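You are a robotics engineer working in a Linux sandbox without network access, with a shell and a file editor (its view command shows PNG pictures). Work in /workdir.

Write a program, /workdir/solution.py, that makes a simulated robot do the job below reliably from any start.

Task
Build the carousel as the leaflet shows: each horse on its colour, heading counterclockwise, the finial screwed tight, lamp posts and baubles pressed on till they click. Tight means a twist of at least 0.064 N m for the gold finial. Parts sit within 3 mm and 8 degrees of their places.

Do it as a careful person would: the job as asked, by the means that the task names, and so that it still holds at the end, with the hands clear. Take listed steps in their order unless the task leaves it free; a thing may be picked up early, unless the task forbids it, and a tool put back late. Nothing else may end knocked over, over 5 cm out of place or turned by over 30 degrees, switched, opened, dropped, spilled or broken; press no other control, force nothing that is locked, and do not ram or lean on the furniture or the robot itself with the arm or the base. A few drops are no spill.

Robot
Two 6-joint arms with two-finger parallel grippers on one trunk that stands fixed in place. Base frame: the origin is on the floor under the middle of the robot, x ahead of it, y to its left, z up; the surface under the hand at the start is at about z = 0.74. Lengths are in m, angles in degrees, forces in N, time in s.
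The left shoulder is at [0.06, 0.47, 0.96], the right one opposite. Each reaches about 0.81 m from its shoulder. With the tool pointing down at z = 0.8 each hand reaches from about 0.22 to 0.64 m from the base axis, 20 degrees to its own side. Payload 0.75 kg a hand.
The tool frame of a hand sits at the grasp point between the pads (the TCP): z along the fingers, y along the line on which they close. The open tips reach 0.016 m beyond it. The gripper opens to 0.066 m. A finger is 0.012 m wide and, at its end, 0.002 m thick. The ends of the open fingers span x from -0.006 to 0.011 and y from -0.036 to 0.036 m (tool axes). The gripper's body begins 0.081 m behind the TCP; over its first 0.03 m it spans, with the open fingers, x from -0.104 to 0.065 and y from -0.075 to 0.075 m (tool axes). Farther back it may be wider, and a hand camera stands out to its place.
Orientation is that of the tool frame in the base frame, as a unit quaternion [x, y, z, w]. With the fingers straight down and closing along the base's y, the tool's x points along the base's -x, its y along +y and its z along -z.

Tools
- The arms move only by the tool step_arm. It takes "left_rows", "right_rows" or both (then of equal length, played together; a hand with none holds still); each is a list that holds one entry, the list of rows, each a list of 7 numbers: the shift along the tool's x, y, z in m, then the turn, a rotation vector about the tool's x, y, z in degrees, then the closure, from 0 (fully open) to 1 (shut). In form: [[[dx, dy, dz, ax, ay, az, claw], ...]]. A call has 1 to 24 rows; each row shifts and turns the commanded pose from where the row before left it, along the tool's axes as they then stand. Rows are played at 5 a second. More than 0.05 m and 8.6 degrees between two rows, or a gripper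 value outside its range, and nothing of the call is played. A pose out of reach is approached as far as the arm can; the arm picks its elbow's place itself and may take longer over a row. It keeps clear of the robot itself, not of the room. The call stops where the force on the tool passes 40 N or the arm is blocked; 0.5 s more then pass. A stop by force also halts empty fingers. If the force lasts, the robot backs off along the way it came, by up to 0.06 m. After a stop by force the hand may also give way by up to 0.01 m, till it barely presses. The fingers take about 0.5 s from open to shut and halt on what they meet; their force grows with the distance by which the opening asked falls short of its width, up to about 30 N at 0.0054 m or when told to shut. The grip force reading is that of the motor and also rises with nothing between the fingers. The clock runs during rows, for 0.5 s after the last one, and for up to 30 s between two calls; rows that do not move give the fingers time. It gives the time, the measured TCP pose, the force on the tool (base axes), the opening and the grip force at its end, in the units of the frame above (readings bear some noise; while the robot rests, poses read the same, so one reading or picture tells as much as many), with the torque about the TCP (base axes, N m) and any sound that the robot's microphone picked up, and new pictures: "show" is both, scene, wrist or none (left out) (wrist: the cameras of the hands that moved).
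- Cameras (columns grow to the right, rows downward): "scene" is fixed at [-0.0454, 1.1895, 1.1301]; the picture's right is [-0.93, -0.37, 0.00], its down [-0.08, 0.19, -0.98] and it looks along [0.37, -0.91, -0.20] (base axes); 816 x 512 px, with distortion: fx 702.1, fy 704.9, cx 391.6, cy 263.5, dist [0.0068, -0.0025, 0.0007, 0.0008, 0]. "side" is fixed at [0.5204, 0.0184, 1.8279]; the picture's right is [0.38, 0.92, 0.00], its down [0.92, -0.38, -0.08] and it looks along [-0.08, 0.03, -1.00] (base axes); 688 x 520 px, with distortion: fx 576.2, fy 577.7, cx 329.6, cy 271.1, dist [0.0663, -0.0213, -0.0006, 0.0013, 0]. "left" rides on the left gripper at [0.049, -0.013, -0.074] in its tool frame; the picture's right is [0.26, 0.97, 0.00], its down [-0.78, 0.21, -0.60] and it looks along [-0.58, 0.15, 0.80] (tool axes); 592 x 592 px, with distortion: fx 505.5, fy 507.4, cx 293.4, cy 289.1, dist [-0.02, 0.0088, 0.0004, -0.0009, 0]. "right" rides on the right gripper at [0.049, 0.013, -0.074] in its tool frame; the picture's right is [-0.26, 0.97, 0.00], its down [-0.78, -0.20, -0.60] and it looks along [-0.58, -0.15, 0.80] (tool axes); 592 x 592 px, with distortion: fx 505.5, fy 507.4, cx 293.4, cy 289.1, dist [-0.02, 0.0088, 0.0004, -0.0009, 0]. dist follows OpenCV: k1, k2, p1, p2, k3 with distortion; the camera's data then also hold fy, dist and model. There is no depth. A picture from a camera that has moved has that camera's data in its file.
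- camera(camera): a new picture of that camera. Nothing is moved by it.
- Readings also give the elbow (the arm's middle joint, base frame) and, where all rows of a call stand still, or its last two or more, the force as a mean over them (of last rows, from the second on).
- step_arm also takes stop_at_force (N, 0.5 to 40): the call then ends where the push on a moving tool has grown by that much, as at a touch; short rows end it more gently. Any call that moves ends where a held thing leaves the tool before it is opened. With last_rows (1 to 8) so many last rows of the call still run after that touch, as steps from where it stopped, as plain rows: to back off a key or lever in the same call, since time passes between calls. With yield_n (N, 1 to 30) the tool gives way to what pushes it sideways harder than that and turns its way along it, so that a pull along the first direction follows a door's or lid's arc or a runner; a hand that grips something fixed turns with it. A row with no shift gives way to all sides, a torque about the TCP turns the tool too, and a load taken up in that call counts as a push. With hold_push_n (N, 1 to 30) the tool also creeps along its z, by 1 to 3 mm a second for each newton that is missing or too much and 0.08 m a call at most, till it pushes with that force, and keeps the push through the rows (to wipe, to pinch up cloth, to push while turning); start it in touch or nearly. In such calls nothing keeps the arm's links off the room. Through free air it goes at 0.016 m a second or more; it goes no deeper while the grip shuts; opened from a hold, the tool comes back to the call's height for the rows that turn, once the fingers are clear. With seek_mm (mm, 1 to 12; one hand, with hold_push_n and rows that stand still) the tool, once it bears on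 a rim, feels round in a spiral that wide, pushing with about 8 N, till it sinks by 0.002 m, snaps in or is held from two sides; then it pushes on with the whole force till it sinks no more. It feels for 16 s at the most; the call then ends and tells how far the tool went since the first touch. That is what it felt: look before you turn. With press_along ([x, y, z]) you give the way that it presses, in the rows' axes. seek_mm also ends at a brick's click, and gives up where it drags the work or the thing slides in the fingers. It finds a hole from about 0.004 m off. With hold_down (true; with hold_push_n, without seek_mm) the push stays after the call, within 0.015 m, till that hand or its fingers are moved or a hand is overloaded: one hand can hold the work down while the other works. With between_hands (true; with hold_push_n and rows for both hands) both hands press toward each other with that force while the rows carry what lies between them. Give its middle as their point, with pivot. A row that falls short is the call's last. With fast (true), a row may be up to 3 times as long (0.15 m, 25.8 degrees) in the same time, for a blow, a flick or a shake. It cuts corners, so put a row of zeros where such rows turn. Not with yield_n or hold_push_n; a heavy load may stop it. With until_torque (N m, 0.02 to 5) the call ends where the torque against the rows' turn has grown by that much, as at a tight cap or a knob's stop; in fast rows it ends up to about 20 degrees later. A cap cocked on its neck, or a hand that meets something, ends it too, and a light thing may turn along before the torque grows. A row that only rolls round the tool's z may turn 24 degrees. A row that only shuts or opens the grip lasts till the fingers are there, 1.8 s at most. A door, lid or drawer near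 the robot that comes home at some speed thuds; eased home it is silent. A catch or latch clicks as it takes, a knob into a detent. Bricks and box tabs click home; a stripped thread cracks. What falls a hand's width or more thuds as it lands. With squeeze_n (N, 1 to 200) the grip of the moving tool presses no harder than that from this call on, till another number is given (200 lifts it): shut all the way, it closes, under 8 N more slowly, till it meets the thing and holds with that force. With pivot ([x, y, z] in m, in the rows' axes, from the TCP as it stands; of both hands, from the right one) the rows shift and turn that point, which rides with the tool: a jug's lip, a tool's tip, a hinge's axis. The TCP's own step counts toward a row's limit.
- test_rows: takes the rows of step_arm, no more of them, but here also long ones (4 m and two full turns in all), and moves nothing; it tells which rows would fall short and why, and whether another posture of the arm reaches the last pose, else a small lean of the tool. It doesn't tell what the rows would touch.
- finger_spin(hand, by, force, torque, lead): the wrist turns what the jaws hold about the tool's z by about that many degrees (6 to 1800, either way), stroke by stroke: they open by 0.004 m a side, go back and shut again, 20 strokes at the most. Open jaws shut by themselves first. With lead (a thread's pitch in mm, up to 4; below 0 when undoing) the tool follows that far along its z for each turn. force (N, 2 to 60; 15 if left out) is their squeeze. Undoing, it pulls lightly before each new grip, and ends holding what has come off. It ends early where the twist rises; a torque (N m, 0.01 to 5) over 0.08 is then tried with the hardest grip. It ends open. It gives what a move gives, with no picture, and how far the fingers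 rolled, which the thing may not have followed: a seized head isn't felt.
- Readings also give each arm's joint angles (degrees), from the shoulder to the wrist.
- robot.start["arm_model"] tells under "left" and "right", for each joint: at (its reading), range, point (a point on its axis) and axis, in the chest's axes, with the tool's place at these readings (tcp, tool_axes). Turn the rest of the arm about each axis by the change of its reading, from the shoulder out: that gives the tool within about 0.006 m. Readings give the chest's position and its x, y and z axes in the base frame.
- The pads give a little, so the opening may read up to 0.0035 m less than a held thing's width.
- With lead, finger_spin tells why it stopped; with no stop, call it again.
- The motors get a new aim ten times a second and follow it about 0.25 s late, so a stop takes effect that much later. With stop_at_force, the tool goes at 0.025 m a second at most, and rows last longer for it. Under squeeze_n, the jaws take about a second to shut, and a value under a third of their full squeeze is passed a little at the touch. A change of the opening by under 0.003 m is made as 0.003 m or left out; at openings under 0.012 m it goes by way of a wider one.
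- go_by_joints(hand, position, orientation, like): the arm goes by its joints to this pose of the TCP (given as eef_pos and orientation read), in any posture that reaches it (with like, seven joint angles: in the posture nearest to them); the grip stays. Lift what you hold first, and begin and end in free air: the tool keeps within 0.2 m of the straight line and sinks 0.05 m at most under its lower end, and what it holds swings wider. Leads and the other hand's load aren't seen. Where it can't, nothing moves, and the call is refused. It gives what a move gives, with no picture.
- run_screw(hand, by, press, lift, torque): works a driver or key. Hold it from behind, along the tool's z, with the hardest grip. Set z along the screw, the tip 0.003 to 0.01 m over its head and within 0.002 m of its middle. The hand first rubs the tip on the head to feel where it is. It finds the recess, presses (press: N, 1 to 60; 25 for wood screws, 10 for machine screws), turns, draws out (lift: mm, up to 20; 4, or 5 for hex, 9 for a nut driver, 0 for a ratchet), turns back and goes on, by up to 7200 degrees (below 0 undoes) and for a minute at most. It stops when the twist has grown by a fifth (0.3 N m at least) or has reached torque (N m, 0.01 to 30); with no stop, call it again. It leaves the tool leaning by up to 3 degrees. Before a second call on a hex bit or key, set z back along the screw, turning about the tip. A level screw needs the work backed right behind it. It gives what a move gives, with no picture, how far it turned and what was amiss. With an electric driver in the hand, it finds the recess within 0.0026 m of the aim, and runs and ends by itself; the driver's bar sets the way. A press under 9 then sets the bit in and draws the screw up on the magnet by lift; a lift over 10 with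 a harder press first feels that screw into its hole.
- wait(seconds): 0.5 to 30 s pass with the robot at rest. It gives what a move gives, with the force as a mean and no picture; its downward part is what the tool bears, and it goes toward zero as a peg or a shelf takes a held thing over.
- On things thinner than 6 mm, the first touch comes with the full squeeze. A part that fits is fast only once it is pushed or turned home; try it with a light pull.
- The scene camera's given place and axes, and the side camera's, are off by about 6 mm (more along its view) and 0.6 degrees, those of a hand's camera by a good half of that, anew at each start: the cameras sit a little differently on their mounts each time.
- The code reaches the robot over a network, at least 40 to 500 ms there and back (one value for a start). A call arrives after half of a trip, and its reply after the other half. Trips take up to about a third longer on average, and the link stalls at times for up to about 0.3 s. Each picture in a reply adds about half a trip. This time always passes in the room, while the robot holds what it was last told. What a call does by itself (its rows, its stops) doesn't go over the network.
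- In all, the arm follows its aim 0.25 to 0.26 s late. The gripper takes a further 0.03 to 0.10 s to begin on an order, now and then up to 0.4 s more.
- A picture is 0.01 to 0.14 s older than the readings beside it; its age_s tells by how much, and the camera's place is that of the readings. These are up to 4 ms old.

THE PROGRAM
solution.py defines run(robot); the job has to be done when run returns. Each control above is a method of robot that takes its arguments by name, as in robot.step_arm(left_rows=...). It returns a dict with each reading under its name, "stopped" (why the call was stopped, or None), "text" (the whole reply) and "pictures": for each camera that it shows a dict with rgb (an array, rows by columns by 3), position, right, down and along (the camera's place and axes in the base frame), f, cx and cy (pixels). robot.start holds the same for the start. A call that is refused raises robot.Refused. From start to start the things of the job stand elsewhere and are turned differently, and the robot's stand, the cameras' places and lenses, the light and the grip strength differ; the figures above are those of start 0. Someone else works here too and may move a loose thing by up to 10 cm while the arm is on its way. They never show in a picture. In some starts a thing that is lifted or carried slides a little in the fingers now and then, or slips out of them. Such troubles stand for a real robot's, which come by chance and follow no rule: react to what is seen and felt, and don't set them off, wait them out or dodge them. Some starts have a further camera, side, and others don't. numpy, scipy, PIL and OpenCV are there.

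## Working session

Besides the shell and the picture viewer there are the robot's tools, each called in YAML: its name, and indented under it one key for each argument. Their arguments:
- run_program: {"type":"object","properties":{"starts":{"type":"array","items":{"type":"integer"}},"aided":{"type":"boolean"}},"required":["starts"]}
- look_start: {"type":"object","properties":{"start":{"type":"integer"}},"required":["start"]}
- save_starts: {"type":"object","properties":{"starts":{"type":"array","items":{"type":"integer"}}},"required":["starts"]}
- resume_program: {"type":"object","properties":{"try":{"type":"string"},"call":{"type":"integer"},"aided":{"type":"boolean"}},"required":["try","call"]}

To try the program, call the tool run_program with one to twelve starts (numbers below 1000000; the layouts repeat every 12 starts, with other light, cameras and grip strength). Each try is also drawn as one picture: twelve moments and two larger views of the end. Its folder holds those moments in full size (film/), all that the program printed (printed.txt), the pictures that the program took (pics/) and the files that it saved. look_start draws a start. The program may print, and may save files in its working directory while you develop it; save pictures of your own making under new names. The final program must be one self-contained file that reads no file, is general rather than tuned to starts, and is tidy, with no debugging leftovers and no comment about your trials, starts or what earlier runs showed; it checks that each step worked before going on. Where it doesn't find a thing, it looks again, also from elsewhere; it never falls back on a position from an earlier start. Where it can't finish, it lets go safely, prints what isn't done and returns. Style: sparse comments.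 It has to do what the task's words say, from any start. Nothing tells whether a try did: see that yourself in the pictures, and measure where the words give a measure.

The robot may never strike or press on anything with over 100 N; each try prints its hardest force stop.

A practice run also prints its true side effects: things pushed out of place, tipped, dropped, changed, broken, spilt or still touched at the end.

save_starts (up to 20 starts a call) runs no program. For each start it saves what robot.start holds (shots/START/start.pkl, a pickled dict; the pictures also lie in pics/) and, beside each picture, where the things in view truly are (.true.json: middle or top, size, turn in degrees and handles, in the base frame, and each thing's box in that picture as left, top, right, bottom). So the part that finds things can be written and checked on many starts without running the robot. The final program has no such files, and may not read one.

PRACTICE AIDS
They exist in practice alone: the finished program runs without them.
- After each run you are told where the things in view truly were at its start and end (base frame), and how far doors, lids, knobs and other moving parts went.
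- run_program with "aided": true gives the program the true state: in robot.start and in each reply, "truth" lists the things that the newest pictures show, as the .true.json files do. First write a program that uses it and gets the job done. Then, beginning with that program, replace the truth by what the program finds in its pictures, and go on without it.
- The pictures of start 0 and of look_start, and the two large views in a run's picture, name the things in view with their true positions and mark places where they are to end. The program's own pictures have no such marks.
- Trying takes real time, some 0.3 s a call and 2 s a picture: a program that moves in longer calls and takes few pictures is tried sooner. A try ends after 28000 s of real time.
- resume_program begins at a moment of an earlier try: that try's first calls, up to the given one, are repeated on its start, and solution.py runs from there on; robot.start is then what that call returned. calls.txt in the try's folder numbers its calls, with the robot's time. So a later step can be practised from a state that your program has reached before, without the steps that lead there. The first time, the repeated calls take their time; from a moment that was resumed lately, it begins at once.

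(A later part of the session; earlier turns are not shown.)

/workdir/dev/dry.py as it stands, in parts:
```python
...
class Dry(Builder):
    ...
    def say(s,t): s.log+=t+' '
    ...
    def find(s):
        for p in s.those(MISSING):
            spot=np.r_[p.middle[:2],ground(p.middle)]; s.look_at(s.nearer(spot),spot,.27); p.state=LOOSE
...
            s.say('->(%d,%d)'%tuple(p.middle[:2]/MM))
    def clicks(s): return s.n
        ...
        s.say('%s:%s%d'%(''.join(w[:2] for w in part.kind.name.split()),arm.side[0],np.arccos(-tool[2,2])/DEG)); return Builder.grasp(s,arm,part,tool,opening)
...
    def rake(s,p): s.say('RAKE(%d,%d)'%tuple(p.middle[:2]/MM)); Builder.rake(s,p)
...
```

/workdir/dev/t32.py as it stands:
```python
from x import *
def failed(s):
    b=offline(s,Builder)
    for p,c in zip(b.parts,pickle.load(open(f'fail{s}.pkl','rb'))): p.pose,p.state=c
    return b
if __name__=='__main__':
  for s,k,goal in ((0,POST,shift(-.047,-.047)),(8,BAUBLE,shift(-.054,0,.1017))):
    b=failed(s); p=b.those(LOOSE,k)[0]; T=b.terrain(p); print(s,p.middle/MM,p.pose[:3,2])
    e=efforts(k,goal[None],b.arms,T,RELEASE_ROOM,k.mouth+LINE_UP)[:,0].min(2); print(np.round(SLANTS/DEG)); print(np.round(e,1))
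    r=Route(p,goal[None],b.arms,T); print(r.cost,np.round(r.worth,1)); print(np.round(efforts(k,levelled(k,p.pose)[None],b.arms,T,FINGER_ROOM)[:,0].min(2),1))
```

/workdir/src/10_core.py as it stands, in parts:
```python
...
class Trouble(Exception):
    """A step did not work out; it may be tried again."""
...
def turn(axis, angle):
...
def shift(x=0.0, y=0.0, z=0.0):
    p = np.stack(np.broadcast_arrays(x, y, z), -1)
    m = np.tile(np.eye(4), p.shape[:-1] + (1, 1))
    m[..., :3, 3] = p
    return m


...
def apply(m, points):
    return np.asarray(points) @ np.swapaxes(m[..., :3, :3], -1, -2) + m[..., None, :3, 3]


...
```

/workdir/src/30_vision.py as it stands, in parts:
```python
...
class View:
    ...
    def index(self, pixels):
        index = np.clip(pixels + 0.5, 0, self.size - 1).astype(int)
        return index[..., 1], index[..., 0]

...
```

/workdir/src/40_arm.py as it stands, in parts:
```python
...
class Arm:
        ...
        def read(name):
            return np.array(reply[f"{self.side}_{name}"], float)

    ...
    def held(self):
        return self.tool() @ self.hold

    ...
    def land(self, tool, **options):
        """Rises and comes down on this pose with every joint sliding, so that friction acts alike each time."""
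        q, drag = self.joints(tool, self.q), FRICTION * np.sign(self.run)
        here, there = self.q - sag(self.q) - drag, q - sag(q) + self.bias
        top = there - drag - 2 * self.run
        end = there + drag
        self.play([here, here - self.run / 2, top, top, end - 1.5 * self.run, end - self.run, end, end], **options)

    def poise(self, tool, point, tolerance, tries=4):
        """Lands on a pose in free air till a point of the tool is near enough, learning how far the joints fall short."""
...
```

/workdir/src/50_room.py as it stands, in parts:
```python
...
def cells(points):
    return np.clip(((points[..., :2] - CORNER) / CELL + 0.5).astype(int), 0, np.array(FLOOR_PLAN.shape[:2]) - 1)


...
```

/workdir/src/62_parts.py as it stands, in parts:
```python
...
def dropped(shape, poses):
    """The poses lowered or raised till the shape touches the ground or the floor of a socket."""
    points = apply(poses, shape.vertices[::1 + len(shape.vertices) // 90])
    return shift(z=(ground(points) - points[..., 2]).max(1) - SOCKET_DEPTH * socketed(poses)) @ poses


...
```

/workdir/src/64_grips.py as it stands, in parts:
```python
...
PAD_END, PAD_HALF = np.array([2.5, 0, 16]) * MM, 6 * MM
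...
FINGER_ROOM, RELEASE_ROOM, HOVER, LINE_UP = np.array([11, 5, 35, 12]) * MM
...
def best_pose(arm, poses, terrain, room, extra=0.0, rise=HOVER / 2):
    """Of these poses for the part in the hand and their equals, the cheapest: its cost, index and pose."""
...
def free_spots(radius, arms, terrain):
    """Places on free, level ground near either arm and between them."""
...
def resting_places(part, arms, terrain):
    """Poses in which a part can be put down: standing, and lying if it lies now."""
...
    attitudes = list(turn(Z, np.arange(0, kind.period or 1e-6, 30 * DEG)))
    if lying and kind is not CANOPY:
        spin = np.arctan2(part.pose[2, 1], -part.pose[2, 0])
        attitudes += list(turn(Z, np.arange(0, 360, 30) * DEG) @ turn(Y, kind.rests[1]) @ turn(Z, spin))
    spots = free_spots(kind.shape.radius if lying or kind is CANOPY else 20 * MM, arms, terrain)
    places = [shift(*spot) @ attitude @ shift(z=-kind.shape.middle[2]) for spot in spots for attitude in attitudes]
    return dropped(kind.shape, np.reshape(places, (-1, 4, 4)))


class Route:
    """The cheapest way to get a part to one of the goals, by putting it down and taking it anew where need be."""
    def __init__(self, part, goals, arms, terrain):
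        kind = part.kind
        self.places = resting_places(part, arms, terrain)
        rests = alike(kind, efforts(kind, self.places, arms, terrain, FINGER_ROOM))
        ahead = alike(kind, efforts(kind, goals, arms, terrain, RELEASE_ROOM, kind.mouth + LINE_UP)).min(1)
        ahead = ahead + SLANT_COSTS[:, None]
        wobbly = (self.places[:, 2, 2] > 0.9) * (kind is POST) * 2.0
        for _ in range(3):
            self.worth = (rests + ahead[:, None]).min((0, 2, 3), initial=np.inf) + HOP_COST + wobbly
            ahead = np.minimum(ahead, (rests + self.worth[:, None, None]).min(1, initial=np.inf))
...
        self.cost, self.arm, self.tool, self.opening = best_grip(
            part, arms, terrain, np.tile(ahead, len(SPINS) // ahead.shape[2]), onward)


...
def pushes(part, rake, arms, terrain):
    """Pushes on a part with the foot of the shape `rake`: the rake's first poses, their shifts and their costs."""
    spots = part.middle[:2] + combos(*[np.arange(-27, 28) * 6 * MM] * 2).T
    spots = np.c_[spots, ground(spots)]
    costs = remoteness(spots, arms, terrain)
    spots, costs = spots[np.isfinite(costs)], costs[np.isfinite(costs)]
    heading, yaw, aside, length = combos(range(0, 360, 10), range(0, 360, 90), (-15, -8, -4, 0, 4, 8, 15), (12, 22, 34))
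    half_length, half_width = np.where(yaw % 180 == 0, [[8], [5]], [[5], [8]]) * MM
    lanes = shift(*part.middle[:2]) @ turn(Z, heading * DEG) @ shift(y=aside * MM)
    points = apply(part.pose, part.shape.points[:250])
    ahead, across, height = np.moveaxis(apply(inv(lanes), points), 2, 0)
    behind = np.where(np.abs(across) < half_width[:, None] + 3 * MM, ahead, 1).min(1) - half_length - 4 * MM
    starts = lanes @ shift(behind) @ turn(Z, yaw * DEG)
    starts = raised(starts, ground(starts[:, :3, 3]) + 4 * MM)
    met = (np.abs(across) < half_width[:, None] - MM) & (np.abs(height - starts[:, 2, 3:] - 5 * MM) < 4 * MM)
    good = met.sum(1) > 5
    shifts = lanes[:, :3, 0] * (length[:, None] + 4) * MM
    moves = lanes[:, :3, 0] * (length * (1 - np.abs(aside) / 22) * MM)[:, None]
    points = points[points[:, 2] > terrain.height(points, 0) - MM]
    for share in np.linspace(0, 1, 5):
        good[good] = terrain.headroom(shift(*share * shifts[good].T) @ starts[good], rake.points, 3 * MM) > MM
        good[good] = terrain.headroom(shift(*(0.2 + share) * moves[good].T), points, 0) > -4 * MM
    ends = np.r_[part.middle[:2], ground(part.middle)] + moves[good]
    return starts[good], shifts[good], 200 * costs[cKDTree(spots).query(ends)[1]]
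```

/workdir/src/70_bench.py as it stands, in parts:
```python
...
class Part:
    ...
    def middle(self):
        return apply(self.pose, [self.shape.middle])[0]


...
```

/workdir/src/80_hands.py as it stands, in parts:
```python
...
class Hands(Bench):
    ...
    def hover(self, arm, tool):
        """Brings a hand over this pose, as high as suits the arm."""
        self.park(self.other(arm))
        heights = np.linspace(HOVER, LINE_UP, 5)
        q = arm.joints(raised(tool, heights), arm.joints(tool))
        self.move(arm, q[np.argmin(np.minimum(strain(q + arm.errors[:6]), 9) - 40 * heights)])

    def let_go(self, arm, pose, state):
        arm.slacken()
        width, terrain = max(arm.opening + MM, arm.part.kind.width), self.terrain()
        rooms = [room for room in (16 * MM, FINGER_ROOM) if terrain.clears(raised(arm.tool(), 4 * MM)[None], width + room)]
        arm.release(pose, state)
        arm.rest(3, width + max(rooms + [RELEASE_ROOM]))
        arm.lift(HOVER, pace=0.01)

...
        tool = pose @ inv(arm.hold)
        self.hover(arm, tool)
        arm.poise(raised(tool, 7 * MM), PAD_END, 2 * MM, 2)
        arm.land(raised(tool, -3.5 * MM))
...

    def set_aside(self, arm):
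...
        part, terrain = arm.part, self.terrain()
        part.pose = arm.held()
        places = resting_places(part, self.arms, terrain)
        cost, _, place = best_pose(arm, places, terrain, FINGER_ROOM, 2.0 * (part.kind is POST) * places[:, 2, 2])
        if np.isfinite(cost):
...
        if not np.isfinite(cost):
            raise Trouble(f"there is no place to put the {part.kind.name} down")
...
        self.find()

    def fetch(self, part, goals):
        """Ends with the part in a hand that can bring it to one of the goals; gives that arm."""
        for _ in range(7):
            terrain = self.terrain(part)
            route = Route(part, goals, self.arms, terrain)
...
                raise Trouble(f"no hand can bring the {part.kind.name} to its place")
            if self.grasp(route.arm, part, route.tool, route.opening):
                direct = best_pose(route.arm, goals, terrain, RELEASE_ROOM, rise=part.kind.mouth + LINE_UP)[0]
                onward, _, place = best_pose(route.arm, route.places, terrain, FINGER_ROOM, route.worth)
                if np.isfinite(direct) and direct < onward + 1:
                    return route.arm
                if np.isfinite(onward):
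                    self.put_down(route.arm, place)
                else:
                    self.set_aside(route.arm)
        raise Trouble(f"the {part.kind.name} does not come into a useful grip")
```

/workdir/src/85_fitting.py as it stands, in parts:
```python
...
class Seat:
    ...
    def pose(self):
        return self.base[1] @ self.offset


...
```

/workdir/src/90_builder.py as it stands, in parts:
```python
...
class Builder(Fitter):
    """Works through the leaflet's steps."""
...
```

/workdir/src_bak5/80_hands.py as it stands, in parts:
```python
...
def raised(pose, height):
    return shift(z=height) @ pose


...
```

```bash
cd /workdir; python3 - <<'EOF'
p='src/64_grips.py'; s=open(p).read()
s=s.replace("kind, lying = part.kind, abs(part.pose[2, 2]) < 0.8","kind, lying = part.kind, part.pose[2, 2] < 0.8")
s=s.replace('''        same_tilt = np.abs(self.places[:, 2, 2] - part.pose[2, 2]) < 0.8 - 0.4 * (self.places[:, 2, 2] > 0.9)
        onward = (rests.min((2, 3)) + self.worth)[:, same_tilt].min(1, initial=np.inf) + 1
''','''        tilting = np.abs(self.places[:, 2, 2] - part.pose[2, 2])
        onward = (rests.min((2, 3)) + self.worth + 10 * tilting).min(1, initial=np.inf) + 1
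''')
open(p,'w').write(s)
p='src/80_hands.py'; s=open(p).read()
i=s.index("    def put_down(self"); j=s.index("    def fetch(")
s=s[:i]+'''    def put_down(self, arm, pose, state=LOOSE):
        tool = pose @ inv(arm.hold)
        self.hover(arm, tool)
        arm.poise(raised(tool, 7 * MM), PAD_END, 2 * MM, 2)
        arm.land(raised(tool, -3.5 * MM))
        self.let_go(arm, pose, state)

    def set_aside(self, arm):
        """Puts the part in this hand down in the open: at rest if that can be done, or else to be looked for."""
        part, terrain = arm.part, self.terrain()
        part.pose = arm.held()
        places = resting_places(part, self.arms, terrain)
        cost, _, place = best_pose(arm, places, terrain, FINGER_ROOM, 2.0 * (part.kind is POST) * places[:, 2, 2])
        if np.isfinite(cost):
            return self.put_down(arm, place)
        attitudes = turn(Z, np.arange(0, 360, 30) * DEG)[:, None] @ [part.pose, turn(Y, np.pi) @ arm.hold]
        attitudes[..., :3, 3] = 0
        places = [shift(*spot) @ attitudes for spot in free_spots(part.shape.radius, self.arms, terrain)]
        places = dropped(part.shape, np.reshape(places, (-1, 4, 4)) @ shift(*-part.shape.middle))
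        places = raised(places, np.array([[0], [5], [10]]) * MM).reshape(-1, 4, 4)
        cost, _, place = best_pose(arm, places, terrain, FINGER_ROOM, 300 * apply(places, [part.shape.middle])[:, 0, 2])
        if not np.isfinite(cost):
            raise Trouble(f"there is no place to put the {part.kind.name} down")
        self.put_down(arm, place, MISSING)
        self.find()

'''+s[j:]
s=s.replace('''            terrain = self.terrain(part)
            route = Route(part, goals, self.arms, terrain)
            if not np.isfinite(route.cost):
''','''            terrain = self.terrain(part)
            route = Route(part, goals, self.arms, terrain)
            if part.state != LOOSE or not np.isfinite(route.cost):
''')
open(p,'w').write(s)
p='dev/dry.py'; s=open(p).read()
s=s.replace("p.state=LOOSE; s.say(","""p.state=LOOSE
            if p.pose[2,2]<.95: p.pose=dropped(p.shape,(shift(*p.middle)@turn(Z,np.arctan2(p.pose[1,2],p.pose[0,2]))@turn(Y,p.kind.rests[1])@shift(*-p.shape.middle))[None])[0]
            s.say(""").replace("def put_down(s,arm,pose): s.say('v' if pose[2,2]>.9 else '_'); Builder.put_down(s,arm,pose)","def put_down(s,arm,pose,*a): s.say('?' if a else 'v' if pose[2,2]>.9 else '_'); Builder.put_down(s,arm,pose,*a)")
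open(p,'w').write(s)
EOF
cd dev; cat > t33.py <<'EOF'
from t32 import *
rm=[]
for s,xy in ((3,(110,-7)),(5,(105,13))):
    b=failed(s); p=min(b.parts,key=lambda p:norm(p.middle[:2]/MM-xy)); T=b.terrain(p); print(p.middle/MM,p.pose[:3,2])
    i,j=cells(np.array([.04,-.09])); h=T.heights[i:i+120,j:j+120]; im=cv2.applyColorMap(np.uint8(np.clip((h+.05)/.06,0,1)*255),cv2.COLORMAP_JET)
    c=cells(apply(p.pose,p.shape.points))-(i,j); im[c[:,0],c[:,1]]=255
    rm.append(cv2.resize(im,None,fx=4,fy=4,interpolation=cv2.INTER_NEAREST))
cv2.imwrite('/workdir/v/m.png',np.hstack(rm))
EOF
rm -f ../v/m.png; python3 t33.py
```

```text
[110.92  -7.56 -30.98] [ 0.48 -0.88  0.  ]
[105.82  13.49 -30.19] [0.22 0.97 0.12]
```

View /workdir/v/m.png

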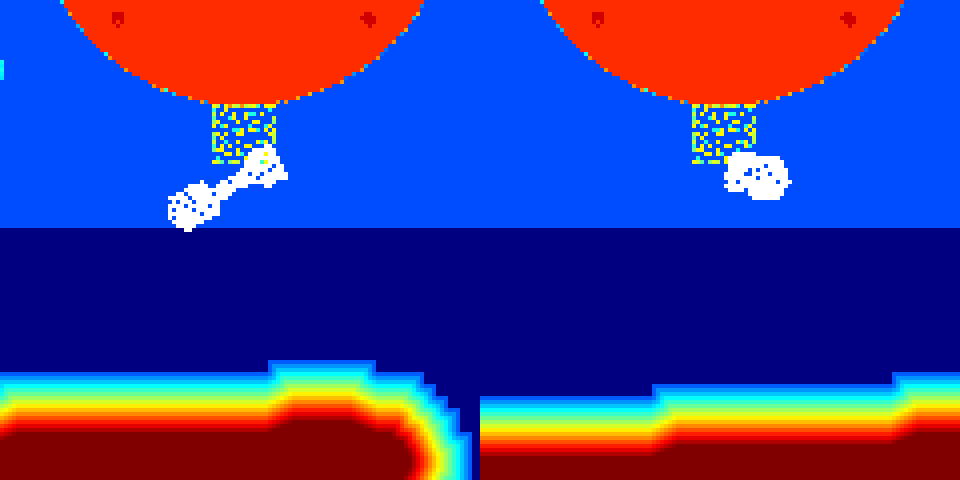

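```bash
cd /workdir; sed -i 's/points = points\[points\[:, 2\] > terrain.height(points, 0) - MM\]/points = points[points[:, 2] > terrain.height(points, 3 * MM) - MM]/' src/64_grips.py
cd dev; (timeout 560 python3 dry.py 3 0 6 > a.txt 2>&1 &) ; timeout 570 python3 dry.py 5 8 7 > b.txt 2>&1; sleep 20; cat a.txt b.txt
```

```text
3 done 16 cpu 110 sim 1105 calls 621 lapo:r25 _ RAKE(110,-7) puho:r40 ->(110,-45) v lapo:r18 lapo:r42 lapo:r25 _ lapo:l49 lapo:r20 _ lapo:r49 puho:r24 =25 whho:r25 =25 teho:r15 =14 piho:r0 =0 loco:r14 =14 upco:r14 =15 ca:r32 =32 fi:l11 =74 stroke150 ba:l10 ba:l32 ba:l36 v ba:r24 ba:r22 _ ba:r50 
0 done 16 cpu 116 sim 1281 calls 715 lapo:r15 _ RAKE(128,-168) whho:r47 ->(134,-205) _ RAKE(104,-26) teho:l39 ->(123,6) ->(116,43) v ba:l40 _ RAKE(140,13) teho:l39 ->(146,50) v ba:l35 v lapo:l42 lapo:r27 lapo:l15 _ lapo:l42 lapo:r40 _ lapo:r49 puho:r46 v puho:l24 =24 whho:l50 =39 teho:l24 =24 piho:l14 =15 loco:r0 v loco:l15 =15 upco:r47 =46 ca:l18 =25 fi:l15 =80 stroke150 ba:l8 ba:l14 ba:l24 ba:l8 
6 done 16 cpu 90 sim 1040 calls 590 lapo:l45 _ RAKE(136,105) teho:l39 ->(136,143) ->(136,181) v lapo:r0 _ lapo:l36 lapo:l36 lapo:r28 lapo:r14 puho:r39 =39 whho:l25 =24 teho:l47 =47 piho:r25 =24 loco:r40 =40 upco:r33 =33 ca:l32 =40 fi:l24 =62 stroke82 ba:l20 ba:l24 ba:r29 ba:l35 _ ba:l49 
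   at make_way open_up rake rake
Trouble: the bauble cannot be pushed with this grip.
   at step set_in enter line_up watch move travel
Trouble: the left arm finds no free way.
5 done 16 cpu 141 sim 1244 calls 701 lapo:r35 _ RAKE(137,-84) piho:r47 ->(137,-122) ->(143,-159) v RAKE(105,13) piho:r47 ->(99,50) RECOVER v ba:l40 _ RAKE(99,50) piho:l47 ->(92,88) v lapo:r42 lapo:r14 lapo:r43 lapo:r40 _ lapo:r42 puho:l33 v puho:r40 =40 whho:r39 =39 teho:r25 =25 piho:l24 =24 loco:r40 =39 upco:r49 =39 ca:l39 =40 fi:l46 =62 stroke82 ba:l10 ba:r50 RECOVER v ba:l24 ba:l20 ba:l40 
8 done 16 cpu 113 sim 1121 calls 632 RAKE(136,75) teho:l54 ->(136,113) ->(136,151) ->(143,188) v lapo:r0 _ lapo:l49 lapo:r16 lapo:r30 _ lapo:r50 lapo:r38 puho:r40 =40 whho:r39 =39 teho:r24 =25 piho:r25 =25 loco:r32 =32 upco:r33 =32 ca:l39 =39 fi:l39 =40 stroke90 ba:l7 ba:r25 _ ba:r50 ba:l29 ? ->(-167,101) ba:l29 ba:l40 _ ba:r42 
7 done 16 cpu 80 sim 983 calls 557 lapo:r14 _ lapo:l49 lapo:r28 lapo:r27 lapo:r35 _ lapo:r49 puho:l47 =46 whho:l40 =39 teho:l25 =24 piho:l32 =32 loco:r0 v loco:l15 =15 upco:r47 =46 ca:l25 =25 fi:l33 =74 stroke142 ba:l20 ba:l8 ba:l36 ba:r50 v ba:l15 
```

```bash
cd /workdir && ls && wc -l src/*.py && ls dev runs
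```

```text
__pycache__
build.py
dev
mont.py
pics
runs
shots
solution.py
src
src_bak5
start0
v
   101 src/10_core.py
   182 src/20_shapes.py
   246 src/30_vision.py
   271 src/40_arm.py
   165 src/50_room.py
    40 src/60_deck.py
   201 src/62_parts.py
   206 src/64_grips.py
   178 src/70_bench.py
   163 src/80_hands.py
   208 src/85_fitting.py
   191 src/90_builder.py
  2152 total
dev:
__pycache__
a.txt
b.txt
cal004.pkl
cal004b.pkl
cal1.py
cal2.py
cal3.py
cal4.py
calarm.py
calx.pkl
carve.py
ck_0_canopy.pkl
ck_0_finial.pkl
closeups.py
deck0.py
det0.pkl
det1.pkl
det10.pkl
det11.pkl
det2.pkl
det3.pkl
det4.pkl
det5.pkl
det6.pkl
det7.pkl
det8.pkl
det9.pkl
dry.py
exp.py
fail0.pkl
fail3.pkl
fail5.pkl
fail8.pkl
fr.pkl
fr1.py
fr2.py
fr3.py
fr4.py
gt.py
gt0.pkl
gt1.pkl
gt10.pkl
gt11.pkl
gt2.pkl
gt3.pkl
gt4.pkl
gt5.pkl
gt6.pkl
gt7.pkl
gt8.pkl
gt9.pkl
gtc0.pkl
gtc1.pkl
keys.json
kin.py
known.py
known0.pkl
known1.pkl
known10.pkl
known11.pkl
known2.pkl
known3.pkl
known4.pkl
known5.pkl
known6.pkl
known7.pkl
known8.pkl
known9.pkl
lab.py
lab2.py
lab3.py
lab4.py
labA.npy
labB.npy
lib.py
logr.py
mock.py
o0.txt
o1.txt
oldviews.py
prof.py
prof2.py
replay.py
rl.py
rv.py
sf.py
sh.sh
shapefit.py
t1.py
t10.py
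t11.py
t12.py
t13.py
t14.py
t15.py
t16.py
t17.py
t18.py
t19.py
t2.py
t20.py
t21.py
t22.py
t23.py
t24.py
t25.py
t26.py
t27.py
t28.py
t3.py
t30.py
t31.py
t32.py
t33.py
t4.py
t5.py
t6.py
t7.py
t8.py
t9.py
tray0.py
vis0.py
vox.npy
x.py

runs:
003_start0
004_start0
004_start1
004_start4
005_start0
005_start1
005_start4
006_start4
007_start0
007_start1
007_start4
008_start0
008_start1
008_start4
009_start1
009_start4
010_start0
010_start1
010_start10
010_start11
010_start2
010_start3
010_start4
010_start5
010_start6
010_start7
010_start8
010_start9
011_start0
011_start4
012_start4
013_start0
013_start2
013_start4
013_start5
014_start4
014_start5
015_start0
015_start4
015_start6
015_start7
016_start0
016_start11
016_start4
017_start0
018_start0
019_start4
020_start4
020_start5
021_start4
021_start5
022_start0
023_start0
```

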